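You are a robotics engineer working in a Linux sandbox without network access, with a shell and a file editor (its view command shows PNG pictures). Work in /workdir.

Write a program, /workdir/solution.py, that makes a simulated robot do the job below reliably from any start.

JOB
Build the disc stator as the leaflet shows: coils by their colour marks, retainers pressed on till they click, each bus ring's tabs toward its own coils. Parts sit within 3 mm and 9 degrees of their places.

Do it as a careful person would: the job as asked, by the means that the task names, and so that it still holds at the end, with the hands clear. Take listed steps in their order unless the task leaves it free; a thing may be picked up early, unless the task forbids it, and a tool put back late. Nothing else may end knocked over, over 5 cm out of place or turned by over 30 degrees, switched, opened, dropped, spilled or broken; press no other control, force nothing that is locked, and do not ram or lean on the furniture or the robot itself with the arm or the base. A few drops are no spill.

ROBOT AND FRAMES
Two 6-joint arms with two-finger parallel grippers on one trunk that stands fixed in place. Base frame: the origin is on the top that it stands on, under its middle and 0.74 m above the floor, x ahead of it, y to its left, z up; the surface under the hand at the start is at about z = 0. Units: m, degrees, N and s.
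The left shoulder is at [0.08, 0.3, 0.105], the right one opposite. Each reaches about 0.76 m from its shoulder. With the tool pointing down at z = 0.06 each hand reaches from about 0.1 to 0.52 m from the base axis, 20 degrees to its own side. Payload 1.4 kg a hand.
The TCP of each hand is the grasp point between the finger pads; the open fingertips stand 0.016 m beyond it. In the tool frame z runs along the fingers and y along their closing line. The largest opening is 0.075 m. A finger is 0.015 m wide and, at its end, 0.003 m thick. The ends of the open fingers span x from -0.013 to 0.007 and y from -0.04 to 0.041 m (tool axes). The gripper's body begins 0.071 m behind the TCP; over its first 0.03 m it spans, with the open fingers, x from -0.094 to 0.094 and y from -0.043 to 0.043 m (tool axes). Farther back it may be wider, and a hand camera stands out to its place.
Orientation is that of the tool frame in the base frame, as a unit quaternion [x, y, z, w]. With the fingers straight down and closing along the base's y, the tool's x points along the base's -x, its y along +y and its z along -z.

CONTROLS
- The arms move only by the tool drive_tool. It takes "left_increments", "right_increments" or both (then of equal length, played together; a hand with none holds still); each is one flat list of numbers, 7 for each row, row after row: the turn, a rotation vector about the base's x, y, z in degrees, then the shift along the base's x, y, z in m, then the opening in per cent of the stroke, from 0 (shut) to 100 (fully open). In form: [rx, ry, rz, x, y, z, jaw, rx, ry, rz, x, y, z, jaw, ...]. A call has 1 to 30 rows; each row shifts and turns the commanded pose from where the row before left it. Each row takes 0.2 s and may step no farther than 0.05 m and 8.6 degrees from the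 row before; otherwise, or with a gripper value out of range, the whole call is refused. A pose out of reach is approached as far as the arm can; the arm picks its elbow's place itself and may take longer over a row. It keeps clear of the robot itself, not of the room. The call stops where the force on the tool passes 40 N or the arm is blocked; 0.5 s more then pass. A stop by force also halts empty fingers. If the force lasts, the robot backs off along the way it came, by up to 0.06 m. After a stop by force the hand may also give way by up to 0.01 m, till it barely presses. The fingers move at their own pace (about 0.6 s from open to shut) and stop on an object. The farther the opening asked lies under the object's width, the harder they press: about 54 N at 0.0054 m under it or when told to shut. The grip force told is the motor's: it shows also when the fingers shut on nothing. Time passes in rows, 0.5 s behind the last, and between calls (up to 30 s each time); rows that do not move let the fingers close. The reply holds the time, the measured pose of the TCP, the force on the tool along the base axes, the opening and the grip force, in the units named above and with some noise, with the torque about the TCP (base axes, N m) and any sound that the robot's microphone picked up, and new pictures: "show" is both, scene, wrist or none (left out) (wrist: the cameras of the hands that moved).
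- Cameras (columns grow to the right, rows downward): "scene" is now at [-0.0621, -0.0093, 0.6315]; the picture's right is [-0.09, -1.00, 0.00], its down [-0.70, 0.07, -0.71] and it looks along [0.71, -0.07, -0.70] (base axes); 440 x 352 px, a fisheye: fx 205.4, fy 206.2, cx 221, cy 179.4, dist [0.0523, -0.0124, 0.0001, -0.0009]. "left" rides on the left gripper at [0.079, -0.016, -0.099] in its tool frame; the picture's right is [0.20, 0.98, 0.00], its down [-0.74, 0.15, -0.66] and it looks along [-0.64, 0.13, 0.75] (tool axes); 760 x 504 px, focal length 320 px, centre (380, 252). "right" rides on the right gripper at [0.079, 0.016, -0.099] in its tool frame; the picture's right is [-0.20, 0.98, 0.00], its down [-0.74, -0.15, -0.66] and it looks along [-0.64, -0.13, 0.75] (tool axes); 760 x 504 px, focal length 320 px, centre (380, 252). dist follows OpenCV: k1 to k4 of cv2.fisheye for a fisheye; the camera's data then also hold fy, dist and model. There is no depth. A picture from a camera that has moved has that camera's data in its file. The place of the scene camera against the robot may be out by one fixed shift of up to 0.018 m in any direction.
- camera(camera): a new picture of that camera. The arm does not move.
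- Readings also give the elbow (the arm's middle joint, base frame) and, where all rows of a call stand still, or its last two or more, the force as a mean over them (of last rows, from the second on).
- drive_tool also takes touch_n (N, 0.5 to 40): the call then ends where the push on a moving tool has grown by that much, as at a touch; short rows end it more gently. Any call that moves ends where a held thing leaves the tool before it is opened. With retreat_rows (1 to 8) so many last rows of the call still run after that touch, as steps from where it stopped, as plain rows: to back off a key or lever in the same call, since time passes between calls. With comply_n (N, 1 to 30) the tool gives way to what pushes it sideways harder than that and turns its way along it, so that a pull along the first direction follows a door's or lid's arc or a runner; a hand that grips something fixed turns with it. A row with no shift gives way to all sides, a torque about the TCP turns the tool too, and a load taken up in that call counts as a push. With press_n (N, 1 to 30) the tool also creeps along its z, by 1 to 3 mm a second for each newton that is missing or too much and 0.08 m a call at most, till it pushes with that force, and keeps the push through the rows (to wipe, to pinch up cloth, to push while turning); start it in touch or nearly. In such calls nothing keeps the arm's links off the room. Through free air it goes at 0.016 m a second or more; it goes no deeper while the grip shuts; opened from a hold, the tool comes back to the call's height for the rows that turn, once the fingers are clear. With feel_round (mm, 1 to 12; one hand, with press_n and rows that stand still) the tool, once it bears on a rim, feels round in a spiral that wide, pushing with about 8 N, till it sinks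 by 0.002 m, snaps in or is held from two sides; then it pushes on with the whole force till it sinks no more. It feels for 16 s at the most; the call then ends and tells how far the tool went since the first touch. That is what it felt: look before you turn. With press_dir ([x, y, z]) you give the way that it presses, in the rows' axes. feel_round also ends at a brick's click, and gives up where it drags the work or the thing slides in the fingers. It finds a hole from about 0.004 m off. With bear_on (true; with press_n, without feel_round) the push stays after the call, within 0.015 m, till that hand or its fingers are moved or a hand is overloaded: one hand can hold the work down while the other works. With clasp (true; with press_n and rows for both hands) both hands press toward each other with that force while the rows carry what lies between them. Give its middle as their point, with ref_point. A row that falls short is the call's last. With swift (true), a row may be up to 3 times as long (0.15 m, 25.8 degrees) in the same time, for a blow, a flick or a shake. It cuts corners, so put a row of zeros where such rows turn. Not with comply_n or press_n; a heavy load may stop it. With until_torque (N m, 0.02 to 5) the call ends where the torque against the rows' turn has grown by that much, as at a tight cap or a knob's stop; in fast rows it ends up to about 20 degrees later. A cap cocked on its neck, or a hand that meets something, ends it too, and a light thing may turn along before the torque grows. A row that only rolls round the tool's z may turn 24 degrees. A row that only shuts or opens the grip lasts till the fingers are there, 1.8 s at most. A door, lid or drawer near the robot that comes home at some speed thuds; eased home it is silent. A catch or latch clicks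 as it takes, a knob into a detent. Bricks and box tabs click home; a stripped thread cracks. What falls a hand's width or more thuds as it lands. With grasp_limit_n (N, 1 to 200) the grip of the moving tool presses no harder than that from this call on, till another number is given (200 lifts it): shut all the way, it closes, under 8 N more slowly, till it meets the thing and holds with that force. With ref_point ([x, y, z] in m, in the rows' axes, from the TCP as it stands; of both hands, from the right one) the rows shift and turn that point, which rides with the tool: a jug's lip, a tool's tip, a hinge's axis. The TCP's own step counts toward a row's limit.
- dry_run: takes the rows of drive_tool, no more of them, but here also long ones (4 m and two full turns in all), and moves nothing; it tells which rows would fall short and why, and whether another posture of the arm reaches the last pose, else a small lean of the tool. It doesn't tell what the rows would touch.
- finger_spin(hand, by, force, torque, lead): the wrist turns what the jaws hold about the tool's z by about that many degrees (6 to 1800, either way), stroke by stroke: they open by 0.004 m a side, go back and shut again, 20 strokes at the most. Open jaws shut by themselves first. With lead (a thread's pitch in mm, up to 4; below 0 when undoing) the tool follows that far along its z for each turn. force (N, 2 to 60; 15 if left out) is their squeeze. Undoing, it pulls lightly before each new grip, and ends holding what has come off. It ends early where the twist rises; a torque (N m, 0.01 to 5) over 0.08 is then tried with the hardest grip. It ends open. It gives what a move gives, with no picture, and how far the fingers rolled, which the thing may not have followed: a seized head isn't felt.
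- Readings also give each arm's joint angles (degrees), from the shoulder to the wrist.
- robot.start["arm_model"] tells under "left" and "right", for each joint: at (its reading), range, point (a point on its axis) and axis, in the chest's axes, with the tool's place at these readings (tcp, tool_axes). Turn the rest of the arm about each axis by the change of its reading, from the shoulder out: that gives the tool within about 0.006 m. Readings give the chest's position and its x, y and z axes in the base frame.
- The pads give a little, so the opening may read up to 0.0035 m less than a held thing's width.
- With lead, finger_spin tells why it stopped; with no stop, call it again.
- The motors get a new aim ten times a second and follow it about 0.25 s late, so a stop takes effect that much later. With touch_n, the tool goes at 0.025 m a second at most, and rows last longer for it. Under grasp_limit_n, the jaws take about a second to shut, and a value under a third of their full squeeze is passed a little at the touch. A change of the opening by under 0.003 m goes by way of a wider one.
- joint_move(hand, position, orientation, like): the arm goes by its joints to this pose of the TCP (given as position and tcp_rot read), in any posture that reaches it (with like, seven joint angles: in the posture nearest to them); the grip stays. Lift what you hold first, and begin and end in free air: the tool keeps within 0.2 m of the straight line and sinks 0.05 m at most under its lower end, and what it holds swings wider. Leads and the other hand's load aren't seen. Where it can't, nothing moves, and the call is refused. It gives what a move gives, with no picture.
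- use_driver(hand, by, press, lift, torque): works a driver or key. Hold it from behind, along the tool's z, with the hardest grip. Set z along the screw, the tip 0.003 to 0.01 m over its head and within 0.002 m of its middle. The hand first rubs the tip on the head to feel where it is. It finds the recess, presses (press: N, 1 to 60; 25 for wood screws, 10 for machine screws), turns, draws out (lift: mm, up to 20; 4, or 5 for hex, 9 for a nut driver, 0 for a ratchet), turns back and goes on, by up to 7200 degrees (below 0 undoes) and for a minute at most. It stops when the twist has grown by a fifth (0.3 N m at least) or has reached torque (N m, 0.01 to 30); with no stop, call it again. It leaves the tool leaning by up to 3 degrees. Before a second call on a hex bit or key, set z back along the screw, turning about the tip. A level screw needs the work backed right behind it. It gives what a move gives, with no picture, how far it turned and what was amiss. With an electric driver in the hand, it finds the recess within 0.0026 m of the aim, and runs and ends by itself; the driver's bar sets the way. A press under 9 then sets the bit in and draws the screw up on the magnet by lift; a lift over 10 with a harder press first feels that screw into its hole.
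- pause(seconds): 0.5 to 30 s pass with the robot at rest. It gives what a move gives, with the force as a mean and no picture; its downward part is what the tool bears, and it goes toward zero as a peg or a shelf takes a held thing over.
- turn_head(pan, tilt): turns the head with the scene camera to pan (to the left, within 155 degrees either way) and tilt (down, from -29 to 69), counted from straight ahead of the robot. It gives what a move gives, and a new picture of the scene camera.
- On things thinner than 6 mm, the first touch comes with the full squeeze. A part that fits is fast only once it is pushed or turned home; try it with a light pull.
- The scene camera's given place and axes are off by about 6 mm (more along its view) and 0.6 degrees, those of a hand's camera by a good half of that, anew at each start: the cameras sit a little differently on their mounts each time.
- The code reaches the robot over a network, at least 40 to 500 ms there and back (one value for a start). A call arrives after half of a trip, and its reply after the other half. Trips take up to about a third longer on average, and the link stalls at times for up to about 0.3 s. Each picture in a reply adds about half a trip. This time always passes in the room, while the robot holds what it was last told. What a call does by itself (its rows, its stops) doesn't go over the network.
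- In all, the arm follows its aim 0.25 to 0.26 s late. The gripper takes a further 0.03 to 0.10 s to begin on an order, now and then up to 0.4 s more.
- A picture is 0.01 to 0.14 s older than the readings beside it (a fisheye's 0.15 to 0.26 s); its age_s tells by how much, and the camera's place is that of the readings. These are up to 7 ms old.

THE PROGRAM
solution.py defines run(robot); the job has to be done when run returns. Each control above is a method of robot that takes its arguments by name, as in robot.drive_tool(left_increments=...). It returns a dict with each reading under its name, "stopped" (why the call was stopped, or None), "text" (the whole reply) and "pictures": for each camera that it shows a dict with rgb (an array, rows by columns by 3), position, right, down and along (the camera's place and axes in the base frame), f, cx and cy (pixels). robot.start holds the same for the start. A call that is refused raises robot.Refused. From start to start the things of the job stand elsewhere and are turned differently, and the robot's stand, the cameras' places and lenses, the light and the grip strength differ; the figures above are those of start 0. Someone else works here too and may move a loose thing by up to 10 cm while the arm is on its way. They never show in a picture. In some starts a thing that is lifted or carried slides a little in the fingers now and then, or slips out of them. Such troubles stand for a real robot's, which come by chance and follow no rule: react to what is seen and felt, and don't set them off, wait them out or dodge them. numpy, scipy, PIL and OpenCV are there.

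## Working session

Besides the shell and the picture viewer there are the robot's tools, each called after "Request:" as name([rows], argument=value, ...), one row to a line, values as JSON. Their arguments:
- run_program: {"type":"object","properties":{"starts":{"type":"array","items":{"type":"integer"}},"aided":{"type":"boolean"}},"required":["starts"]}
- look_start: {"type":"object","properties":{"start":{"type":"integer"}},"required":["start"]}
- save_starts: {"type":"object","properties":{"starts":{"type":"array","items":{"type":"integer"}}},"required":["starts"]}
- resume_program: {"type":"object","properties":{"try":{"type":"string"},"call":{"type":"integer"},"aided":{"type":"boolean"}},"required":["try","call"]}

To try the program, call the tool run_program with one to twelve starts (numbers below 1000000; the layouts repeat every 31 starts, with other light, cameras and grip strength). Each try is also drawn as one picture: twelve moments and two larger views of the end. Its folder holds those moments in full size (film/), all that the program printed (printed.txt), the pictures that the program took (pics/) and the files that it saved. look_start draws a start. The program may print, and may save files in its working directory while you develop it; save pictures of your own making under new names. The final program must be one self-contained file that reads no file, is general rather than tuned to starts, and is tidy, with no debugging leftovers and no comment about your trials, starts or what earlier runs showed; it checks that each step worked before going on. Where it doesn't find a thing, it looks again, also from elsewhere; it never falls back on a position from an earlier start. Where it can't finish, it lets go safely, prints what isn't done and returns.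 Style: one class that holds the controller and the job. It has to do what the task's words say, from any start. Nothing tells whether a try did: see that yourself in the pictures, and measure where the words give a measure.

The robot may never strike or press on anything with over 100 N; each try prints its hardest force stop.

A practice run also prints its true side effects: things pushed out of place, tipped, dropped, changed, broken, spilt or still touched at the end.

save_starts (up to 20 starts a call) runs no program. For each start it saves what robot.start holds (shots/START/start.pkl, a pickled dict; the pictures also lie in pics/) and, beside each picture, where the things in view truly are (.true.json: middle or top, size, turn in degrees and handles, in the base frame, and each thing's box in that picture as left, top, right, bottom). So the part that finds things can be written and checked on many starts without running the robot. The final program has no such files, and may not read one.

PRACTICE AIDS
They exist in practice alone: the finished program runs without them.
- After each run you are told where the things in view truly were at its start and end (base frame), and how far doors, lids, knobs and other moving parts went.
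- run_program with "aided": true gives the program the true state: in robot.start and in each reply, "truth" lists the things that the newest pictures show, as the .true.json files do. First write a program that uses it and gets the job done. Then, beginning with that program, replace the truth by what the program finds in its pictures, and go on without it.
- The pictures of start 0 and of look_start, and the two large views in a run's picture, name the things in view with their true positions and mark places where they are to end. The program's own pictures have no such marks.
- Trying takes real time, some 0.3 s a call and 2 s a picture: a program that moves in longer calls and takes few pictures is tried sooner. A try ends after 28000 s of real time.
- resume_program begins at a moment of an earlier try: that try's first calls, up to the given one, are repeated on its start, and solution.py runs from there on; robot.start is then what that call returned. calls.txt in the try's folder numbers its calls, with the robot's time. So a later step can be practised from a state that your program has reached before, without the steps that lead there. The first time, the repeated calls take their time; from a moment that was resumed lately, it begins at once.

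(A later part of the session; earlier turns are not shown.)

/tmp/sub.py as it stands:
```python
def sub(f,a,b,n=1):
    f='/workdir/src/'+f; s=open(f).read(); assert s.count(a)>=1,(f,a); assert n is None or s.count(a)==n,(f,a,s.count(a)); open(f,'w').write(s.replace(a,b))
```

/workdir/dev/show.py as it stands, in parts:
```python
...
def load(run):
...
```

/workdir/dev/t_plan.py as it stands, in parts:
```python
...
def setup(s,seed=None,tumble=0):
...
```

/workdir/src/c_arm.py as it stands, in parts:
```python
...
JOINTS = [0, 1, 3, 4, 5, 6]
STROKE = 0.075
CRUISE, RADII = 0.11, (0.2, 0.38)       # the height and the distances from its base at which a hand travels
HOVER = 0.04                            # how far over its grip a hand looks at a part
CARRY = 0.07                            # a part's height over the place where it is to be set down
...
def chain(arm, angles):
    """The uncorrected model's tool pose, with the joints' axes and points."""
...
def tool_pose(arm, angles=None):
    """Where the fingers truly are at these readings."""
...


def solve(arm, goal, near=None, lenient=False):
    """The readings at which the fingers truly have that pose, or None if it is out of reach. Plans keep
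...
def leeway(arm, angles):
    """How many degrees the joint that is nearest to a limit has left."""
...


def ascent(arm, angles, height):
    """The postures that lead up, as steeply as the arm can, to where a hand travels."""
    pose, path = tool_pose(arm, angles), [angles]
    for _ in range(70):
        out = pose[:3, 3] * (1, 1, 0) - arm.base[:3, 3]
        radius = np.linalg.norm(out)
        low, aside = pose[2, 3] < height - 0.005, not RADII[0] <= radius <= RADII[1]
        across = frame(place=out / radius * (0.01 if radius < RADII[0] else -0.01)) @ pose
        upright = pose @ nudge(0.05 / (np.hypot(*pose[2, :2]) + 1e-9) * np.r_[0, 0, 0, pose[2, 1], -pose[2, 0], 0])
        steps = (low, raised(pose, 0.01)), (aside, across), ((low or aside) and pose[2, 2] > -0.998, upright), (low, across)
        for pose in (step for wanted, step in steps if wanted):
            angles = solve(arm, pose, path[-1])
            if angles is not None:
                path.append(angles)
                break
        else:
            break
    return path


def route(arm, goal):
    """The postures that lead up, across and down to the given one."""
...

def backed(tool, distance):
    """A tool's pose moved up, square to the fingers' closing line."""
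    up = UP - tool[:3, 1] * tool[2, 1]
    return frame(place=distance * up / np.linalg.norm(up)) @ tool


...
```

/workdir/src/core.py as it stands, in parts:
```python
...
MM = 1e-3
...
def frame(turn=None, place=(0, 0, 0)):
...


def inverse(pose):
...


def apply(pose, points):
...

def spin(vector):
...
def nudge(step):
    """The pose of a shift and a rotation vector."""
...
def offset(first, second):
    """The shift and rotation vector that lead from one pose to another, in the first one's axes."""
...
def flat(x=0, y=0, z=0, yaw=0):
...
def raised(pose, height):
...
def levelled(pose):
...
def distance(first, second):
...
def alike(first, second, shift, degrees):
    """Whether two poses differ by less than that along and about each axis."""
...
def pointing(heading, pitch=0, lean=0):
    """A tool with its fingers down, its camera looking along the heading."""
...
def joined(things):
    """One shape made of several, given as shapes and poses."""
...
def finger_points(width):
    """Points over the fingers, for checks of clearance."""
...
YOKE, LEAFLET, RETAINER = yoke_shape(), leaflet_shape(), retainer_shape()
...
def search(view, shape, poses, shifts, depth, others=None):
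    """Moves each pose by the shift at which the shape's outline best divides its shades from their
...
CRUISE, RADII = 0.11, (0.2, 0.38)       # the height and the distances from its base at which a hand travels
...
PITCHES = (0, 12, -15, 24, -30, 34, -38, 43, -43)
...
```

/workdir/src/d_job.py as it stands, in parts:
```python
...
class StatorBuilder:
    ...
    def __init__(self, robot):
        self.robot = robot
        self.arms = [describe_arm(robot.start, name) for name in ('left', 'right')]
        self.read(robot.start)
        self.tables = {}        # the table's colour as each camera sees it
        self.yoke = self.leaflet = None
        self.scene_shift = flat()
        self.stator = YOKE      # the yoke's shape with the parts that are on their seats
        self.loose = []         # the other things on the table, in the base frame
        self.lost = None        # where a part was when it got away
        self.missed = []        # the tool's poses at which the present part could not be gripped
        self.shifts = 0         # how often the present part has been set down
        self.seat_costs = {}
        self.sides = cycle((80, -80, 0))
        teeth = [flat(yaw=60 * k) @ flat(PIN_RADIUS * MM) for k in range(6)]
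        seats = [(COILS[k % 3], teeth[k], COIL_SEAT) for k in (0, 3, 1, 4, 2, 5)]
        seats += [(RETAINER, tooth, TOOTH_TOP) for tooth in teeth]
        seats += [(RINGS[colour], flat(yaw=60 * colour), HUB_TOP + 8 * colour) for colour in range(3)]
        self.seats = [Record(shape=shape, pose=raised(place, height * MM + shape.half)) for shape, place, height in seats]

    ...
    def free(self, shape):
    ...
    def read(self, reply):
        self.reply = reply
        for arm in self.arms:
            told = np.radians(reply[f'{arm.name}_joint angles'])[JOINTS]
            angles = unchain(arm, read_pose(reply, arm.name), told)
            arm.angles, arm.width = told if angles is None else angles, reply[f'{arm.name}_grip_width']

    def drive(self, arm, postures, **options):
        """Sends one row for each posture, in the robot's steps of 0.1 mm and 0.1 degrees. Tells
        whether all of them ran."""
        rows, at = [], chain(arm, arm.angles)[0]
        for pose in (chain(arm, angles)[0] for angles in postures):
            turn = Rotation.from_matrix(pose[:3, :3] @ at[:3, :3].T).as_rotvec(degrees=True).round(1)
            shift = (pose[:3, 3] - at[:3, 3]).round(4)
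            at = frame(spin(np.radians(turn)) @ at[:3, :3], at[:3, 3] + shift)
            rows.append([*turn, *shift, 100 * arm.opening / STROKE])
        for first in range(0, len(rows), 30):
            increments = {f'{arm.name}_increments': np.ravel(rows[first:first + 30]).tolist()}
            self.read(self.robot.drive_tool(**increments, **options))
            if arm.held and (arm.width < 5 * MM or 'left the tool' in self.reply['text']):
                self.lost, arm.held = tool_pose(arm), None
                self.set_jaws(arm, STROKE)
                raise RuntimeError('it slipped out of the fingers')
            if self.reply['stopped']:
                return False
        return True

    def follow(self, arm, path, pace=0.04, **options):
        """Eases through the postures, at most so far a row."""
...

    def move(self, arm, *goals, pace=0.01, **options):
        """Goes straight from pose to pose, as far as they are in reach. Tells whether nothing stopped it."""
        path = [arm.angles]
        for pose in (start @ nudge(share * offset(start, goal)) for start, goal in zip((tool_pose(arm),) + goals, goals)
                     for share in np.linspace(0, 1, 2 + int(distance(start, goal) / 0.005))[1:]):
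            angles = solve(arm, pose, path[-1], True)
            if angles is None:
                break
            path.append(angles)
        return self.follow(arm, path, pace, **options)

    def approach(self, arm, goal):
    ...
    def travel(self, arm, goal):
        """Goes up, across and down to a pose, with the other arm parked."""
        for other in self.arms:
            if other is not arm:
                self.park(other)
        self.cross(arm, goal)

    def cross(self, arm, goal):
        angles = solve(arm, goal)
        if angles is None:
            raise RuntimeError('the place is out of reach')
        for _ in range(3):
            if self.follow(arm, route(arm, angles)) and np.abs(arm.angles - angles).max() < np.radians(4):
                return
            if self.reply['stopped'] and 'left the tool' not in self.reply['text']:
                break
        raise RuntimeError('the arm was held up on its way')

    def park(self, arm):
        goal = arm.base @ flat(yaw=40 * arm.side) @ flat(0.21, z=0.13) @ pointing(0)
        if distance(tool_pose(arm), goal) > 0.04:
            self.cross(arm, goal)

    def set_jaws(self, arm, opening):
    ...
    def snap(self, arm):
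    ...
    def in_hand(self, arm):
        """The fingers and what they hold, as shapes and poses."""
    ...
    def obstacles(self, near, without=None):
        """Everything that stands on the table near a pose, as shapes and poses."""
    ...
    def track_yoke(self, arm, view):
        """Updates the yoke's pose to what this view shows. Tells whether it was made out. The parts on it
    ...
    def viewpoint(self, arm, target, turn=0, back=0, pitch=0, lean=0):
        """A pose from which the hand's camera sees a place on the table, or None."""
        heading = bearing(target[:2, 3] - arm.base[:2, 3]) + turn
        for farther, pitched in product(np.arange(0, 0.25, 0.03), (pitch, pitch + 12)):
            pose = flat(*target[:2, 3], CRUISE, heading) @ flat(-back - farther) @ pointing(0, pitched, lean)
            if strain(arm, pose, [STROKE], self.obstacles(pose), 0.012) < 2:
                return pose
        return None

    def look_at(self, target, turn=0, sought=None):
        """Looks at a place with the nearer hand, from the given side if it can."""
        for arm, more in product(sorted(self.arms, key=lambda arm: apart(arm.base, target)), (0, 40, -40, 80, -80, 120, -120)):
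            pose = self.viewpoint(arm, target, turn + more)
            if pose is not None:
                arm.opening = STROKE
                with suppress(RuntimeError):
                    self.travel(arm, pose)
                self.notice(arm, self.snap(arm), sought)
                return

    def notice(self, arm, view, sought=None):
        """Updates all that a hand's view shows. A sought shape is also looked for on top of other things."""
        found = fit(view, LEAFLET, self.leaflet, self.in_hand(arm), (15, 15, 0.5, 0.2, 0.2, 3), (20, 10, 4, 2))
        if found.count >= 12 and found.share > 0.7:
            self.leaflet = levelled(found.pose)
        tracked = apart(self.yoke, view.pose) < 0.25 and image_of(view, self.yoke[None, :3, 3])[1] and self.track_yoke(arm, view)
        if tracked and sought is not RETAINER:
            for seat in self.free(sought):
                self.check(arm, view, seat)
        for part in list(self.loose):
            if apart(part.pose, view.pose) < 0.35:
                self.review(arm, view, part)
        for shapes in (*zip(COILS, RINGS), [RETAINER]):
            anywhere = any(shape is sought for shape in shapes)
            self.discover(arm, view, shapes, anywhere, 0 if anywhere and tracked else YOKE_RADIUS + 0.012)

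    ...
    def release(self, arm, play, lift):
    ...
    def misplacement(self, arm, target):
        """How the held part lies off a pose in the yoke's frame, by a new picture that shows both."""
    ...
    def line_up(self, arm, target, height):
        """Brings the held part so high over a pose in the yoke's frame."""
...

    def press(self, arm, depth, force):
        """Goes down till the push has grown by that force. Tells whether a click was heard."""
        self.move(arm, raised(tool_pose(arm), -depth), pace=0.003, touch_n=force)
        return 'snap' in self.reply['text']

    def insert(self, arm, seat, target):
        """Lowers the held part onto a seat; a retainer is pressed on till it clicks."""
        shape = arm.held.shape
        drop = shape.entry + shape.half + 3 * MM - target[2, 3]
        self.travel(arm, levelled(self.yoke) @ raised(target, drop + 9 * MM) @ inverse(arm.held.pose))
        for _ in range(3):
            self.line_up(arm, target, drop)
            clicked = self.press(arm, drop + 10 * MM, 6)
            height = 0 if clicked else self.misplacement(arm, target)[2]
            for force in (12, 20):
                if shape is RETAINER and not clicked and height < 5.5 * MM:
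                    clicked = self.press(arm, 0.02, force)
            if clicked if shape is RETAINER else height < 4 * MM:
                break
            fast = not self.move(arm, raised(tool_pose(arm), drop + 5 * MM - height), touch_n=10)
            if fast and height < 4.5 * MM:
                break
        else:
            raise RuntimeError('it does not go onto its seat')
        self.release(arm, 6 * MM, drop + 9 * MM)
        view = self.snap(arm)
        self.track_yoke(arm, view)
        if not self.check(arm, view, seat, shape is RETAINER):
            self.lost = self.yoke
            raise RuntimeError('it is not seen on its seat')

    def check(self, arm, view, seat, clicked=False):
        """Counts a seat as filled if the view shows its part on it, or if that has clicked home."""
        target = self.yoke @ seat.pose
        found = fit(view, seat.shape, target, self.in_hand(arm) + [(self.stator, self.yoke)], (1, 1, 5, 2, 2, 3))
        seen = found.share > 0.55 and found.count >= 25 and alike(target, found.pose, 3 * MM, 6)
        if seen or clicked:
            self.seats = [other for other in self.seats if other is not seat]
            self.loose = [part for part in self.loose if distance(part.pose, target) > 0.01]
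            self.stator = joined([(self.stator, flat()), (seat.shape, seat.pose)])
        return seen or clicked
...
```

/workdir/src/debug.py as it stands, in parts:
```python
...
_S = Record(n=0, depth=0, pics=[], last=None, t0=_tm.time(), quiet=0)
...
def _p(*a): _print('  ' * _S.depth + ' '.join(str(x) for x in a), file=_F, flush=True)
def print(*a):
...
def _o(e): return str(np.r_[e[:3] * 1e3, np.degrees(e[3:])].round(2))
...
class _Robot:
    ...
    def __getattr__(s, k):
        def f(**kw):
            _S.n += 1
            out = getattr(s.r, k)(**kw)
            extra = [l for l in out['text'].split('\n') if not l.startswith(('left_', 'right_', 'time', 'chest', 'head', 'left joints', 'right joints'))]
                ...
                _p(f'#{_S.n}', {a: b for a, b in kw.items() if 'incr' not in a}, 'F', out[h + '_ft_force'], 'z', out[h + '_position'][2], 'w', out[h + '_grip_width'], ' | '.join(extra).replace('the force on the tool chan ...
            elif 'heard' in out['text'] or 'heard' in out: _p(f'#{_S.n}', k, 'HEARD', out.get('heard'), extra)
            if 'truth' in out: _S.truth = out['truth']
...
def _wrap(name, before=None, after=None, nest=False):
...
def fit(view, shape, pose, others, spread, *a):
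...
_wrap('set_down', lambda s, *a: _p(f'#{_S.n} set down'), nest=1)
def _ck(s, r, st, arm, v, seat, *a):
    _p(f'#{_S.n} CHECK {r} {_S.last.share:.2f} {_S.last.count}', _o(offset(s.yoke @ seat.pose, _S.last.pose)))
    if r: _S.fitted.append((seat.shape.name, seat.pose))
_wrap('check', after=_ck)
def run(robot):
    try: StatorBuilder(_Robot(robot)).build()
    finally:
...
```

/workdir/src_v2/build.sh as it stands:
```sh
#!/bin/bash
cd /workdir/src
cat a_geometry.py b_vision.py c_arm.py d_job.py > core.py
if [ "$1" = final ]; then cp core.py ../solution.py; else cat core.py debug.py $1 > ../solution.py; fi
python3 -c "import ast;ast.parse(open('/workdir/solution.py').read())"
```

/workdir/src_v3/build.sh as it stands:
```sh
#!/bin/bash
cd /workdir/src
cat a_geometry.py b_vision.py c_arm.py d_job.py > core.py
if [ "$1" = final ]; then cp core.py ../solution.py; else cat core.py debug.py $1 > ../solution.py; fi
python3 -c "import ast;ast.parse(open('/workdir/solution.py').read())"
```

```bash
cd /workdir; cp -r src src_v4; python3 - <<'EOF'
exec(open('/tmp/sub.py').read())
# ---- arms
sub('c_arm.py', '''def ascent(arm, angles, height):
    """The postures that lead up, as steeply as the arm can, to where a hand travels."""
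    pose, path = tool_pose(arm, angles), [angles]
    for _ in range(70):
        out = pose[:3, 3] * (1, 1, 0) - arm.base[:3, 3]
        radius = np.linalg.norm(out)
        low, aside = pose[2, 3] < height - 0.005, not RADII[0] <= radius <= RADII[1]
        across = frame(place=out / radius * (0.01 if radius < RADII[0] else -0.01)) @ pose
        upright = pose @ nudge(0.05 / (np.hypot(*pose[2, :2]) + 1e-9) * np.r_[0, 0, 0, pose[2, 1], -pose[2, 0], 0])
        steps = (low, raised(pose, 0.01)), (aside, across), ((low or aside) and pose[2, 2] > -0.998, upright), (low, across)
        for pose in (step for wanted, step in steps if wanted):
            angles = solve(arm, pose, path[-1])
            if angles is not None:
                path.append(angles)
''', '''def ease(arm, angles):
    """Below zero near a joint's limit, or with the elbow so straight that the sagging arm cannot be held."""
    return min(0, leeway(arm, angles), np.degrees(angles[2]) - 34)


def ascent(arm, angles, height):
    """The postures that lead up, as steeply as the arm can with ease, to where a hand travels."""
    pose, path = tool_pose(arm, angles), [angles]
    for _ in range(70):
        out = pose[:3, 3] * (1, 1, 0) - arm.base[:3, 3]
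        radius = np.linalg.norm(out)
        low, aside = pose[2, 3] < height - 0.005, not RADII[0] <= radius <= RADII[1]
        across = frame(place=out / radius * (0.01 if radius < RADII[0] else -0.01)) @ pose
        upright = pose @ nudge(0.05 / (np.hypot(*pose[2, :2]) + 1e-9) * np.r_[0, 0, 0, pose[2, 1], -pose[2, 0], 0])
        steps = [(low, raised(pose, 0.01)), (low and aside, raised(across, 0.02)), (aside, across),
                 ((low or aside) and pose[2, 2] > -0.998, upright), (low, across)]
        for pose in (step for wanted, step in steps if wanted):
            angles = solve(arm, pose, path[-1], True)
            if angles is not None and ease(arm, angles) > ease(arm, path[-1]) - 0.01:
                path.append(angles)
''')
sub('c_arm.py', '''def backed(tool, distance):''', '''def paced(arm, path, pace):
    """One posture for each row that eases through the given ones, at most so far a row."""
    knots = [arm.angles]
    for angles in path:
        knots += list(np.linspace(knots[-1], angles, 2 + int(np.abs(angles - knots[-1]).max() / 0.05))[1:])
    poses = [chain(arm, angles)[0] for angles in knots]
    steps = np.array([offset(before, after) for before, after in zip(poses, poses[1:])])
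    lengths = np.maximum(np.linalg.norm(steps[:, :3], axis=1), 0.32 * np.linalg.norm(steps[:, 3:], axis=1))
    along = np.r_[0, np.cumsum(lengths + 1e-9)]
    speeds = np.arange(1., int(along[-1] / pace) + 4)
    stations = np.cumsum(np.minimum(np.minimum(speeds, speeds[::-1]), 3))
    stations *= along[-1] / stations[-1]
    return np.transpose([np.interp(stations, along, joint) for joint in np.transpose(knots)])


def batches(arm, postures):
    """The arguments of the calls that lead through the postures, in the robot's steps of 0.1 mm and 0.1 degrees."""
    rows, at = [], chain(arm, arm.angles)[0]
    for pose in (chain(arm, angles)[0] for angles in postures):
        turn = Rotation.from_matrix(pose[:3, :3] @ at[:3, :3].T).as_rotvec(degrees=True).round(1)
        shift = (pose[:3, 3] - at[:3, 3]).round(4)
        at = frame(spin(np.radians(turn)) @ at[:3, :3], at[:3, 3] + shift)
        rows.append([*turn, *shift, 100 * arm.opening / STROKE])
    return [{f'{arm.name}_increments': np.ravel(rows[first:first + ROWS]).tolist()} for first in range(0, len(rows), ROWS)]


def backed(tool, distance):''')
sub('c_arm.py', "STROKE = 0.075\n", "STROKE = 0.075\nROWS = 30                               # how many rows one call takes\n")

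s = open('/workdir/src/d_job.py').read()
a, b = s.index('    def drive(self'), s.index('    def move(self')
s = s[:a] + '''    def drive(self, arm, postures, **options):
        """Sends one row for each posture. Tells whether nothing stopped the arm."""
        for batch in batches(arm, postures):
            self.read(self.robot.drive_tool(**batch, **options))
            if arm.held and (arm.width < 5 * MM or 'left the tool' in self.reply['text']):
                self.lost, arm.held = tool_pose(arm), None
                self.set_jaws(arm, STROKE)
                raise RuntimeError('it slipped out of the fingers')
            if self.reply['stopped']:
                return False
        return True

''' + s[b:]
a, b = s.index('    def press(self'), s.index('def run(robot)')
s = s[:a] + '''    def press(self, arm, depth, force):
        """Goes down till the push has grown by that force."""
        self.move(arm, raised(tool_pose(arm), -depth), pace=0.003, touch_n=force)

    def insert(self, arm, seat, target):
        """Lowers the held part onto a seat and lets go. A retainer must click, or be seen to lie as low
        as one that has."""
        shape = arm.held.shape
        entry = shape.entry + shape.half - target[2, 3]
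        self.travel(arm, levelled(self.yoke) @ raised(target, entry + 12 * MM) @ inverse(arm.held.pose))
        for _ in range(3):
            self.line_up(arm, target, entry + 3 * MM)
            self.clicked = False
            for force in (6, 12):
                self.press(arm, entry + 13 * MM, force)
                height = 0 if self.clicked else self.misplacement(arm, target)[2]
                if not 3.5 * MM < height < entry - MM:
                    break
            if height < 4 * MM:
                break
            self.move(arm, raised(tool_pose(arm), entry + 8 * MM - height), touch_n=10)
        else:
            raise RuntimeError('it does not go onto its seat')
        self.release(arm, 6 * MM, entry + 12 * MM)
        height = self.inspect(arm, seat)
        if shape is RETAINER and (self.clicked or height < 4 * MM):
            self.press_home(arm, seat)
            height = self.inspect(arm, seat)
        if not (self.clicked or height < 1.6 * MM if shape is RETAINER else height < 3 * MM):
            self.lost = self.yoke
            raise RuntimeError('it is not seen on its seat')
        self.fill(seat)

    def press_home(self, arm, seat):
        """Presses on a retainer's top with the shut fingertips, which cannot draw it out of its catch again."""
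        opening, points = arm.opening, apply(tool_pose(arm), finger_points(0))
        tip = points[points[:, 2] < points[:, 2].min() + MM].mean(axis=0)
        above = frame(place=raised(self.yoke @ seat.pose, seat.shape.half + 12 * MM)[:3, 3] - tip) @ tool_pose(arm)
        self.move(arm, above)
        self.set_jaws(arm, 0)
        for force in (8, 16):
            self.press(arm, 0.035, force)
            if self.clicked:
                break
        self.move(arm, raised(tool_pose(arm), 0.016))
        self.set_jaws(arm, opening)

    def inspect(self, arm, seat):
        view = self.snap(arm)
        self.track_yoke(arm, view)
        return self.height_on(arm, view, seat)

    def height_on(self, arm, view, seat):
        """How high over a seat the view shows its part; infinite if it isn't there."""
        target = self.yoke @ seat.pose
        found = fit(view, seat.shape, target, self.in_hand(arm) + [(self.stator, self.yoke)], (1, 1, 5, 2, 2, 3))
        height = offset(target, found.pose)[2]
        seen = found.share > 0.55 and found.count >= 25 and alike(raised(target, max(height, 0)), found.pose, 3 * MM, 6)
        return height if seen else np.inf

    def fill(self, seat):
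        self.seats = [other for other in self.seats if other is not seat]
        self.loose = [part for part in self.loose if distance(part.pose, self.yoke @ seat.pose) > 0.01]
        self.stator = joined([(self.stator, flat()), (seat.shape, seat.pose)])


''' + s[b:]
open('/workdir/src/d_job.py', 'w').write(s)
sub('d_job.py', "        return self.follow(arm, path, pace, **options)\n", "        return self.drive(arm, paced(arm, path, pace), **options)\n")
sub('d_job.py', '''        angles = solve(arm, goal)
        if angles is None:
            raise RuntimeError('the place is out of reach')
        for _ in range(3):
            if self.follow(arm, route(arm, angles)) and np.abs(arm.angles - angles).max() < np.radians(4):
                return
''', '''        angles = solve(arm, goal, None, True)
        if angles is None:
            raise RuntimeError('the place is out of reach')
        for _ in range(3):
            if self.drive(arm, paced(arm, route(arm, angles), 0.04)) and alike(goal, tool_pose(arm), 0.02, 5):
                return
''')
sub('d_job.py', '''    def park(self, arm):''', '''    def is_clear(self, arm, goal):
        """Whether the robot finds that the arm keeps off its own body at a pose in reach."""
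        postures = paced(arm, route(arm, solve(arm, goal, None, True)), 0.04)
        batch = batches(arm, postures[::-(len(postures) // ROWS + 1)][::-1])[0]
        text = self.robot.dry_run(**batch)['text']
        return 'body' not in text or 'last pose' not in text

    def park(self, arm):''')
sub('d_job.py', '''        self.reply = reply
''', '''        self.reply, sound = reply, reply.get('heard') or ''
        if 'snap' in sound or 'pop' in sound:
            self.clicked = 'pop' not in sound
''')
sub('d_job.py', '''        self.read(robot.start)
''', '''        self.clicked = False    # whether a catch was last heard to take, rather than to let go
        self.read(robot.start)
''')
sub('d_job.py', '''            for seat in self.free(sought):
                self.check(arm, view, seat)
''', '''            for seat in self.free(sought):
                if self.height_on(arm, view, seat) < 3 * MM:
                    self.fill(seat)
''')
sub('d_job.py', "self.obstacles(pose), 0.012) < 2:", "self.obstacles(pose), 0.012) < 2 and self.is_clear(arm, pose):")
sub('d_job.py', '''        arm.opening = STROKE
        self.travel(arm, backed(pose @ hold.tool, HOVER))
''', '''        arm.opening = STROKE
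        if len(self.missed) < 15 and not self.is_clear(arm, pose @ hold.tool):
            raise RuntimeError("the robot's own body is in the way")
        self.travel(arm, backed(pose @ hold.tool, HOVER))
''')
s = open('/workdir/src/debug.py').read()
a, b = s.index('def _ck('), s.index('def run(robot)')
s = s[:a] + '''def _ck(s, r, st, arm, v, seat, *a):
    _p(f'#{_S.n} CHECK {r * 1e3:.2f} {_S.last.share:.2f} {_S.last.count}', _o(offset(s.yoke @ seat.pose, _S.last.pose)), 'clicked' * s.clicked)
_wrap('height_on', after=_ck)
_wrap('fill', after=lambda s, r, st, seat: _S.fitted.append((seat.shape.name, seat.pose)))
_wrap('press_home', lambda s, *a: _p(f'#{_S.n} press home'), nest=1)
''' + s[b:]
s = s.replace("            elif 'heard' in out['text']", "            elif k == 'dry_run' and 'every row' not in out['text']: _p(f'#{_S.n} DRY', out['text'][-170:])\n            elif 'heard' in out['text']")
open('/workdir/src/debug.py', 'w').write(s)
EOF
python3 - <<'EOF'
import pickle,re,collections
out,_=pickle.load(open('/workdir/runs/022_start15/map.pkl','rb'))
c=collections.Counter()
for n,p,k,t in out:
    if 'body' in t:
        rows=re.search(r'short: row ([\d, ]+)',t).group(1).split(',')
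        c[(int(rows[-1])==len(k),'last pose' in t)]+=1
        if int(rows[-1])!=len(k) and c[(False,'last pose' in t)]<3: print(t)
print(c)
EOF
cd src; ./build.sh; cat ../dev/t_plan.py
```

```text
left hand would fall short: row 26, 27 (row 26: the arm would meet the robot's body; short by 0.004 m and 0.0 degrees; no clear posture reaches the last pose from here)
right hand would fall short: row 26, 27 (row 26: the arm would meet the robot's body; short by 0.019 m and 0.0 degrees; no clear posture reaches the last pose from here)
Counter({(True, True): 302, (False, True): 11})
import pickle,time,json,sys
exec(open('/workdir/src/core.py').read())
np.set_printoptions(suppress=True,linewidth=200,precision=2)
def truth(s):
    th={}
    for c in ['scene','left','right']:
        for t in json.load(open(f'/workdir/shots/{s}/pics/000_{c}.true.json'))['things']: th[(t['name'],tuple(t['centre']))]=t
    return list(th.values())
class R:
    Refused=KeyError
S={x.name:x for x in COILS+RINGS}; S['coil retainer']=RETAINER
def setup(s,seed=None,tumble=0):
    r=R(); r.start=pickle.load(open(f'/workdir/shots/{s}/start.pkl','rb')); b=StatorBuilder(r)
    b.leaflet=flat(0.9,0); g=np.random.default_rng((seed or 0)*100+s)
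    for t in truth(s):
        p=flat(*t['centre'][:2],yaw=t['yaw'])
        if 'yoke' in t['name']: b.yoke=p
        elif 'leaf' in t['name']: b.leaflet=flat(*t['centre'][:2],yaw=t['yaw']+90)@flat(-0.0965)
        elif t['name'] in S:
            sh=S[t['name']]; up=UP
            if g.random()<tumble: up=sh.rests[g.choice([1,-1]) if sh is RETAINER else g.integers(len(sh.rests))].up
            b.loose.append(Record(shape=sh,pose=standing(sh,p@aligning(up,UP)),view=None))
    if b.yoke is None:
        p=r.start['pictures']['scene']; b.yoke=b.find_yoke(make_view(p,given_pose(p)))
    if seed is not None:
        for a in b.arms: a.bias=np.radians(g.normal(size=6)*[.6,.6,1,2.5,2,2])
    return b
def play(b):
    msg=[]; worst=0
    while b.seats:
        shape=b.seats[0].shape; b.shifts=0; b.missed=[]
        if not b.spare(shape): b.seats=[x for x in b.seats if x.shape is not shape]; msg.append('-'); continue
        for n in range(8):
            b.seat_costs={}; b.look_at=lambda *a:None; t=time.time()
            try: arm,part,hold=b.choose_part(shape)
            except RuntimeError as e:
                msg.append('\n  FAIL %s %s\n'%(shape.name,[(p.pose[:2,3]*1e3,p.pose[2,:3]) for p in b.spare(shape)])); b.seats=[x for x in b.seats if x.shape is not shape]; break
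            worst=max(worst,time.time()-t); t=time.time()
            b.forget(part); pitch=np.degrees(np.arcsin(-(part.pose@hold.tool)[2,0]))
            arm.held=Record(shape=part.shape,pose=inverse(hold.tool),width=hold.width)
            seat=b.choose_seat(arm,part.shape,hold.tool,hold.width)
            tag=('!' if part.shape is not shape else '')+arm.name[0]+('%.0f'%pitch if abs(pitch)>1 else '')+('(%.0f)'%hold.cost if hold.cost>8 else '')
            if not hold.direct or part.shape is not shape:
                spot=b.choose_spot(arm); b.record(part.shape,spot.final); b.shifts+=1; msg.append(tag+'>'); arm.held=None
                worst=max(worst,time.time()-t)
            else:
                b.seats=[o for o in b.seats if o is not seat.seat]; b.stator=joined([(b.stator,flat()),(shape,seat.pose)]); msg.append(tag+('[%.0f]'%seat.cost if seat.cost>3 else '')+' '); arm.held=None
                break
        else: msg.append('LOOP'); b.seats=b.seats[1:]
    return ''.join(msg),worst
if __name__=='__main__':
  seed=int(sys.argv[1]); tumble=float(sys.argv[2])
  for s in eval(sys.argv[3]):
    b=setup(s,seed,tumble); t=time.time(); m,w=play(b)
    print(s,m,'%.0fs worst %.1f'%(time.time()-t,w),flush=True)
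```

```bash
cd /workdir; python3 - <<'EOF'
exec(open('/tmp/sub.py').read())
sub('d_job.py', '''        """Whether the robot finds that the arm keeps off its own body at a pose in reach."""
        postures = paced(arm, route(arm, solve(arm, goal, None, True)), 0.04)
        batch = batches(arm, postures[::-(len(postures) // ROWS + 1)][::-1])[0]
        text = self.robot.dry_run(**batch)['text']
        return 'body' not in text or 'last pose' not in text
''', '''        """Whether the arm would keep off the robot's body on its way to a pose in reach."""
        self.make_way(arm)
        postures = paced(arm, route(arm, solve(arm, goal, None, True)), 0.04)
        batch = batches(arm, postures[::-(len(postures) // ROWS + 1)][::-1])[0]
        return 'body' not in self.robot.dry_run(**batch)['text']

    def make_way(self, arm):
        for other in self.arms:
            if other is not arm:
                self.park(other)
''')
sub('d_job.py', '''        for other in self.arms:
            if other is not arm:
                self.park(other)
        self.cross(arm, goal)
''', '''        self.make_way(arm)
        self.cross(arm, goal)
''')
EOF
cat > dev/t_route.py <<'EOF'
import sys; sys.argv=['x']; exec(open('/workdir/dev/t_plan.py').read().split("if __name__")[0])
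b=setup(0,1); g=np.random.default_rng(0); bad=0; n=0; stats=[]
while n<600:
    arm=b.arms[n%2]; r,a=g.uniform(0.1,0.62),g.uniform(-100,90)
    pose=flat(*(arm.base@flat(yaw=a*arm.side)@flat(r,z=g.choice([0.06,0.09])))[:3,3])@pointing(a*arm.side+g.uniform(-120,120),g.choice(PITCHES))
    q=solve(arm,pose,None,True)
    if q is None: continue
    n+=1; path=ascent(arm,q,CRUISE); P=np.array([tool_pose(arm,x)[:3,3] for x in path])
    rad=np.linalg.norm(P[-1,:2]-arm.base[:2,3])
    lat=max([np.linalg.norm(p[:2]-P[0,:2]) for p in P if p[2]<P[0,2]+0.015])
    stats.append((lat,min(np.degrees(x[2]) for x in path[1:] or path),np.degrees(q[2])))
    if P[-1,2]<CRUISE-0.006 or not 0.19<rad<0.39: bad+=1; print('short',np.degrees(q).round(0),np.degrees(path[-1]).round(0),P[0],P[-1],len(path))
s=np.array(stats); print(bad,'lateral',np.percentile(s[:,0],[50,90,95,99,100])*1e3,'elbow',np.percentile(s[:,1],[0,1,5]))
EOF
cd src; ./build.sh; cd ..; python3 dev/t_route.py | tail -20
```

```text
0 lateral [  0.    0.   10.   40.2 100. ] elbow [25.91 34.89 49.92]
```

Request:
run_program(starts=[17,19,22,25,29,21])

```text
start 17: the program ran to its end; ended at 647 s after 478 calls; force stops 0; side effects: none; picture: runs/023_start17/film.png
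truly, at the start (base frame, m): red coil middle [0.227, 0.355, 0.016], turned 96.0 degrees; yellow coil middle [0.048, 0.461, 0.016], turned -62.0 degrees; blue coil middle [0.383, 0.391, 0.016], turned -127.0 degrees; red coil middle [0.479, 0.374, 0.016], turned -76.0 degrees; yellow coil middle [0.458, 0.527, 0.016], turned 78.0 degrees; red bus ring middle [0.502, -0.165, 0.004], turned -140.0 degrees; yellow bus ring middle [0.181, -0.312, 0.004], turned -136.0 degrees; blue bus ring middle [0.132, -0.17, 0.004], turned -35.0 degrees; coil retainer middle [0.184, -0.012, 0.006], turned -117.0 degrees; coil retainer middle [0.088, -0.069, 0.006], turned 106.0 degrees; coil retainer middle [0.361, -0.017, 0.006], turned -154.0 degrees; coil retainer middle [0.348, -0.081, 0.006], turned -5.0 degrees; coil retainer middle [0.276, -0.074, 0.006], turned -25.0 degrees; coil retainer middle [0.416, 0.002, 0.006], turned 178.0 degrees; stator yoke middle [0.27, 0.13, 0.034], turned -90.0 degrees; leaflet middle [0.587, 0.117, 0.133], turned -86.0 degrees
truly, at the end (base frame, m): red coil middle [0.27, 0.181, 0.026], turned 90.0 degrees; yellow coil middle [0.226, 0.156, 0.026], turned 150.0 degrees; blue coil middle [0.314, 0.155, 0.026], turned 30.0 degrees; blue coil middle [0.226, 0.105, 0.026], turned -150.0 degrees; red coil middle [0.271, 0.079, 0.026], turned -90.0 degrees; yellow coil middle [0.314, 0.104, 0.026], turned -30.0 degrees; red bus ring middle [0.27, 0.13, 0.041], turned -89.0 degrees; yellow bus ring middle [0.27, 0.13, 0.049], turned 150.0 degrees; blue bus ring middle [0.27, 0.13, 0.057], turned 30.0 degrees; coil retainer middle [0.27, 0.181, 0.04], turned -118.0 degrees; coil retainer middle [0.226, 0.155, 0.04], turned 54.0 degrees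; coil retainer middle [0.27, 0.079, 0.04], turned -94.0 degrees; coil retainer middle [0.314, 0.155, 0.04], turned 160.0 degrees; coil retainer middle [0.226, 0.104, 0.04], turned -25.0 degrees; coil retainer middle [0.314, 0.104, 0.04], turned -62.0 degrees; stator yoke middle [0.27, 0.13, 0.034], turned -90.0 degrees
#131 Planning afresh for a yellow coil: the robot's own body is in the way.
#206 Planning afresh for a blue coil: it slipped out of the fingers.
#417 Planning afresh for a yellow bus ring: the arm was held up on its way.
#418 Planning afresh for a yellow bus ring: the robot's own body is in the way.
#419 Planning afresh for a yellow bus ring: the robot's own body is in the way.
#420 Planning afresh for a yellow bus ring: the robot's own body is in the way.
#421 Planning afresh for a yellow bus ring: the robot's own body is in the way.
#478 The stator is built.
#478 cpu 51 real 847

start 19: the program ran to its end; ended at 733 s after 469 calls; force stops 0; side effects: none; picture: runs/023_start19/film.png
truly, at the start (base frame, m): red coil middle [0.13, 0.185, 0.016], turned -83.0 degrees; yellow coil middle [0.274, 0.414, 0.016], turned 119.0 degrees; blue coil middle [0.163, 0.455, 0.016], turned 15.0 degrees; blue coil middle [0.26, 0.247, 0.016], turned 22.0 degrees; red coil middle [0.43, 0.281, 0.016], turned -154.0 degrees; yellow coil middle [0.396, 0.367, 0.016], turned -173.0 degrees; red bus ring middle [0.421, -0.268, 0.004], turned -74.0 degrees; yellow bus ring middle [0.357, -0.371, 0.004], turned -90.0 degrees; blue bus ring middle [0.267, -0.319, 0.004], turned -78.0 degrees; coil retainer middle [0.142, 0.011, 0.006], turned 147.0 degrees; coil retainer middle [0.201, -0.167, 0.006], turned -51.0 degrees; coil retainer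 middle [0.475, 0.003, 0.006], turned 24.0 degrees; coil retainer middle [0.313, -0.128, 0.006], turned 40.0 degrees; coil retainer middle [0.479, -0.058, 0.006], turned -22.0 degrees; coil retainer middle [0.387, -0.094, 0.006], turned 36.0 degrees; stator yoke middle [0.32, 0.08, 0.034], turned -90.0 degrees
truly, at the end (base frame, m): red coil middle [0.32, 0.029, 0.026], turned -90.0 degrees; yellow coil middle [0.276, 0.106, 0.026], turned 151.0 degrees; blue coil middle [0.276, 0.055, 0.026], turned -150.0 degrees; blue coil middle [0.364, 0.105, 0.026], turned 30.0 degrees; red coil middle [0.32, 0.132, 0.026], turned 90.0 degrees; yellow coil middle [0.365, 0.054, 0.026], turned -30.0 degrees; red bus ring middle [0.32, 0.08, 0.041], turned 90.0 degrees; blue bus ring middle [0.32, 0.08, 0.057], turned 30.0 degrees; coil retainer middle [0.32, 0.131, 0.04], turned 144.0 degrees; coil retainer middle [0.276, 0.055, 0.04], turned -108.0 degrees; coil retainer middle [0.364, 0.055, 0.04], turned 144.0 degrees; coil retainer middle [0.32, 0.029, 0.04], turned -151.0 degrees; coil retainer middle [0.276, 0.106, 0.04], turned -23.0 degrees; stator yoke middle [0.32, 0.08, 0.034], turned -90.0 degrees
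#75 Planning afresh for a red coil: the robot's own body is in the way.
#108 Planning afresh for a red coil: it slipped out of the fingers.
#120 Planning afresh for a red coil: it slipped out of the fingers.
#347 Planning afresh for a retainer: it is no longer as it lay.
#469 The stator is built.
#469 cpu 50 real 919

start 22: the program ran to its end; ended at 650 s after 462 calls; force stops 0; side effects: none; picture: runs/023_start22/film.png
truly, at the start (base frame, m): red coil middle [0.337, 0.234, 0.016], turned 0.0 degrees; yellow coil middle [0.211, 0.298, 0.016], turned -19.0 degrees; blue coil middle [0.332, 0.44, 0.016], turned -108.0 degrees; blue coil middle [0.428, 0.227, 0.016], turned -13.0 degrees; red coil middle [0.477, 0.389, 0.016], turned -130.0 degrees; yellow coil middle [0.378, 0.32, 0.016], turned 135.0 degrees; red bus ring middle [0.587, -0.208, 0.004], turned 112.0 degrees; yellow bus ring middle [0.412, -0.351, 0.004], turned -8.0 degrees; blue bus ring middle [0.288, -0.174, 0.004], turned -96.0 degrees; coil retainer middle [0.19, -0.004, 0.006], turned 25.0 degrees; coil retainer middle [0.082, -0.093, 0.006], turned 105.0 degrees; coil retainer middle [0.246, -0.045, 0.006], turned -158.0 degrees; coil retainer middle [0.379, -0.077, 0.006], turned 167.0 degrees; coil retainer middle [0.464, -0.118, 0.006], turned 164.0 degrees; coil retainer middle [0.37, -0.227, 0.006], turned -167.0 degrees; stator yoke middle [0.32, 0.08, 0.034], turned -90.0 degrees
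truly, at the end (base frame, m): red coil middle [0.321, 0.131, 0.026], turned 90.0 degrees; yellow coil middle [0.276, 0.106, 0.026], turned 151.0 degrees; blue coil middle [0.276, 0.054, 0.026], turned -150.0 degrees; blue coil middle [0.365, 0.106, 0.026], turned 30.0 degrees; red coil middle [0.321, 0.029, 0.026], turned -90.0 degrees; yellow coil middle [0.365, 0.054, 0.026], turned -30.0 degrees; red bus ring middle [0.32, 0.08, 0.041], turned -90.0 degrees; blue bus ring middle [0.32, 0.08, 0.057], turned -150.0 degrees; coil retainer middle [0.32, 0.131, 0.04], turned -176.0 degrees; coil retainer middle [0.276, 0.106, 0.04], turned -133.0 degrees; coil retainer middle [0.276, 0.055, 0.04], turned 150.0 degrees; coil retainer middle [0.32, 0.029, 0.04], turned -135.0 degrees; coil retainer middle [0.364, 0.106, 0.04], turned -124.0 degrees; coil retainer middle [0.364, 0.055, 0.04], turned -91.0 degrees; stator yoke middle [0.32, 0.08, 0.034], turned -90.0 degrees
#462 The stator is built.
#462 cpu 49 real 865

start 25: the program ran to its end; ended at 770 s after 520 calls; force stops 0; side effects: none; picture: runs/023_start25/film.png
truly, at the start (base frame, m): red coil middle [0.306, 0.235, 0.016], turned 94.0 degrees; yellow coil middle [0.337, 0.417, 0.016], turned -47.0 degrees; blue coil middle [0.403, 0.581, 0.016], turned -103.0 degrees; blue coil middle [0.351, 0.328, 0.016], turned -67.0 degrees; red coil middle [0.444, 0.397, 0.016], turned -89.0 degrees; yellow coil middle [0.507, 0.506, 0.016], turned 37.0 degrees; red bus ring middle [0.432, -0.284, 0.004], turned -94.0 degrees; yellow bus ring middle [0.228, -0.34, 0.004], turned 93.0 degrees; blue bus ring middle [0.331, -0.255, 0.004], turned -82.0 degrees; coil retainer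 middle [0.108, -0.031, 0.006], turned 123.0 degrees; coil retainer middle [0.127, -0.114, 0.006], turned -154.0 degrees; coil retainer middle [0.323, -0.059, 0.006], turned 161.0 degrees; coil retainer middle [0.267, -0.166, 0.006], turned -168.0 degrees; coil retainer middle [0.329, -0.113, 0.006], turned -136.0 degrees; coil retainer middle [0.437, -0.15, 0.006], turned -21.0 degrees; stator yoke middle [0.32, 0.08, 0.034], turned -90.0 degrees
truly, at the end (base frame, m): red coil middle [0.32, 0.132, 0.026], turned 90.0 degrees; yellow coil middle [0.276, 0.105, 0.026], turned 150.0 degrees; blue coil middle [0.364, 0.105, 0.026], turned 30.0 degrees; blue coil middle [0.277, 0.054, 0.026], turned -150.0 degrees; red coil middle [0.321, 0.029, 0.026], turned -90.0 degrees; yellow coil middle [0.364, 0.055, 0.026], turned -30.0 degrees; red bus ring middle [0.32, 0.08, 0.041], turned -90.0 degrees; blue bus ring middle [0.32, 0.08, 0.057], turned 30.0 degrees; coil retainer middle [0.364, 0.106, 0.04], turned -36.0 degrees; coil retainer middle [0.32, 0.131, 0.04], turned 113.0 degrees; coil retainer middle [0.276, 0.106, 0.04], turned 72.0 degrees; coil retainer middle [0.276, 0.055, 0.04], turned -165.0 degrees; coil retainer middle [0.364, 0.055, 0.04], turned -120.0 degrees; coil retainer middle [0.32, 0.029, 0.04], turned 52.0 degrees; stator yoke middle [0.32, 0.08, 0.034], turned -90.0 degrees
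#271 Planning afresh for a retainer: it is no longer as it lay.
#445 Planning afresh for a red bus ring: it has shifted in the fingers.
#520 The stator is built.
#520 cpu 55 real 953

start 29: the program ran to its end; ended at 694 s after 488 calls; force stops 0; side effects: none; picture: runs/023_start29/film.png
truly, at the start (base frame, m): red coil middle [0.297, 0.247, 0.016], turned -6.0 degrees; yellow coil middle [0.201, 0.312, 0.016], turned -134.0 degrees; blue coil middle [0.153, 0.458, 0.016], turned -22.0 degrees; blue coil middle [0.411, 0.146, 0.016], turned -24.0 degrees; red coil middle [0.523, 0.255, 0.016], turned 43.0 degrees; yellow coil middle [0.421, 0.518, 0.016], turned -146.0 degrees; red bus ring middle [0.442, -0.299, 0.004], turned -52.0 degrees; yellow bus ring middle [0.31, -0.386, 0.004], turned 146.0 degrees; blue bus ring middle [0.176, -0.283, 0.004], turned 109.0 degrees; coil retainer middle [0.235, -0.125, 0.006], turned 68.0 degrees; coil retainer middle [0.157, -0.102, 0.006], turned -129.0 degrees; coil retainer middle [0.171, -0.045, 0.006], turned -150.0 degrees; coil retainer middle [0.335, -0.215, 0.006], turned 103.0 degrees; coil retainer middle [0.359, -0.086, 0.006], turned -153.0 degrees; coil retainer middle [0.402, -0.024, 0.006], turned 146.0 degrees; stator yoke middle [0.27, 0.08, 0.034], turned -90.0 degrees
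truly, at the end (base frame, m): red coil middle [0.271, 0.131, 0.026], turned 91.0 degrees; yellow coil middle [0.226, 0.105, 0.026], turned 150.0 degrees; blue coil middle [0.226, 0.054, 0.026], turned -150.0 degrees; blue coil middle [0.314, 0.105, 0.026], turned 30.0 degrees; red coil middle [0.271, 0.029, 0.026], turned -90.0 degrees; yellow coil middle [0.315, 0.055, 0.026], turned -30.0 degrees; red bus ring middle [0.27, 0.08, 0.041], turned 90.0 degrees; yellow bus ring middle [0.27, 0.08, 0.049], turned 150.0 degrees; blue bus ring middle [0.27, 0.08, 0.057], turned -150.0 degrees; coil retainer middle [0.226, 0.055, 0.04], turned 9.0 degrees; coil retainer middle [0.226, 0.106, 0.04], turned -166.0 degrees; coil retainer middle [0.27, 0.131, 0.04], turned -153.0 degrees; coil retainer middle [0.314, 0.055, 0.04], turned 133.0 degrees; coil retainer middle [0.27, 0.029, 0.04], turned -167.0 degrees; coil retainer middle [0.314, 0.106, 0.04], turned -36.0 degrees; stator yoke middle [0.27, 0.08, 0.034], turned -90.0 degrees
#171 Planning afresh for a yellow coil: it slipped out of the fingers.
#320 Planning afresh for a retainer: there is no room for the fingers.
#323 Planning afresh for a retainer: there is no room for the fingers.
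#451 Planning afresh for a blue bus ring: the robot's own body is in the way.
#488 The stator is built.
#488 cpu 47 real 885

start 21: the program ran to its end; ended at 901 s after 553 calls; force stops 0; side effects: none; picture: runs/023_start21/film.png
truly, at the start (base frame, m): red coil middle [0.263, 0.229, 0.016], turned -78.0 degrees; blue coil middle [0.318, 0.416, 0.016], turned 84.0 degrees; blue coil middle [0.418, 0.237, 0.016], turned -4.0 degrees; red coil middle [0.255, 0.323, 0.016], turned 69.0 degrees; yellow coil middle [0.482, 0.47, 0.016], turned 151.0 degrees; red bus ring middle [0.366, -0.223, 0.004], turned -178.0 degrees; yellow bus ring middle [0.235, -0.347, 0.004], turned -25.0 degrees; blue bus ring middle [0.272, -0.179, 0.004], turned 45.0 degrees; coil retainer middle [0.123, 0.052, 0.006], turned -98.0 degrees; coil retainer middle [0.291, -0.045, 0.006], turned -163.0 degrees; coil retainer middle [0.268, -0.098, 0.006], turned -162.0 degrees; coil retainer middle [0.364, -0.058, 0.006], turned -146.0 degrees; coil retainer middle [0.427, -0.045, 0.006], turned -53.0 degrees; coil retainer middle [0.433, -0.132, 0.006], turned -157.0 degrees; stator yoke middle [0.32, 0.08, 0.034], turned -90.0 degrees; leaflet middle [0.596, 0.032, 0.133], turned -96.0 degrees
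truly, at the end (base frame, m): red coil middle [0.32, 0.029, 0.026], turned -90.0 degrees; yellow coil middle [0.276, 0.105, 0.026], turned 150.0 degrees; blue coil middle [0.364, 0.105, 0.026], turned 31.0 degrees; blue coil middle [0.276, 0.054, 0.026], turned -150.0 degrees; red coil middle [0.32, 0.131, 0.026], turned 91.0 degrees; yellow coil middle [0.364, 0.054, 0.026], turned -30.0 degrees; red bus ring middle [0.32, 0.08, 0.041], turned -90.0 degrees; yellow bus ring middle [0.32, 0.08, 0.049], turned -30.0 degrees; blue bus ring middle [0.32, 0.08, 0.057], turned 30.0 degrees; coil retainer middle [0.32, 0.131, 0.04], turned -125.0 degrees; coil retainer middle [0.276, 0.106, 0.04], turned 77.0 degrees; coil retainer middle [0.276, 0.055, 0.04], turned 140.0 degrees; coil retainer middle [0.32, 0.029, 0.04], turned -144.0 degrees; coil retainer middle [0.364, 0.105, 0.04], turned 93.0 degrees; coil retainer middle [0.364, 0.054, 0.04], turned 72.0 degrees; stator yoke middle [0.32, 0.08, 0.034], turned -90.0 degrees
#88 Planning afresh for a red coil: it slipped out of the fingers.
#218 Planning afresh for a yellow coil: it slipped out of the fingers.
#224 Planning afresh for a yellow coil: it is no longer as it lay.
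#274 Planning afresh for a blue coil: it slipped out of the fingers.
#280 Planning afresh for a blue coil: it is no longer as it lay.
#553 The stator is built.
#553 cpu 99 real 1116
```

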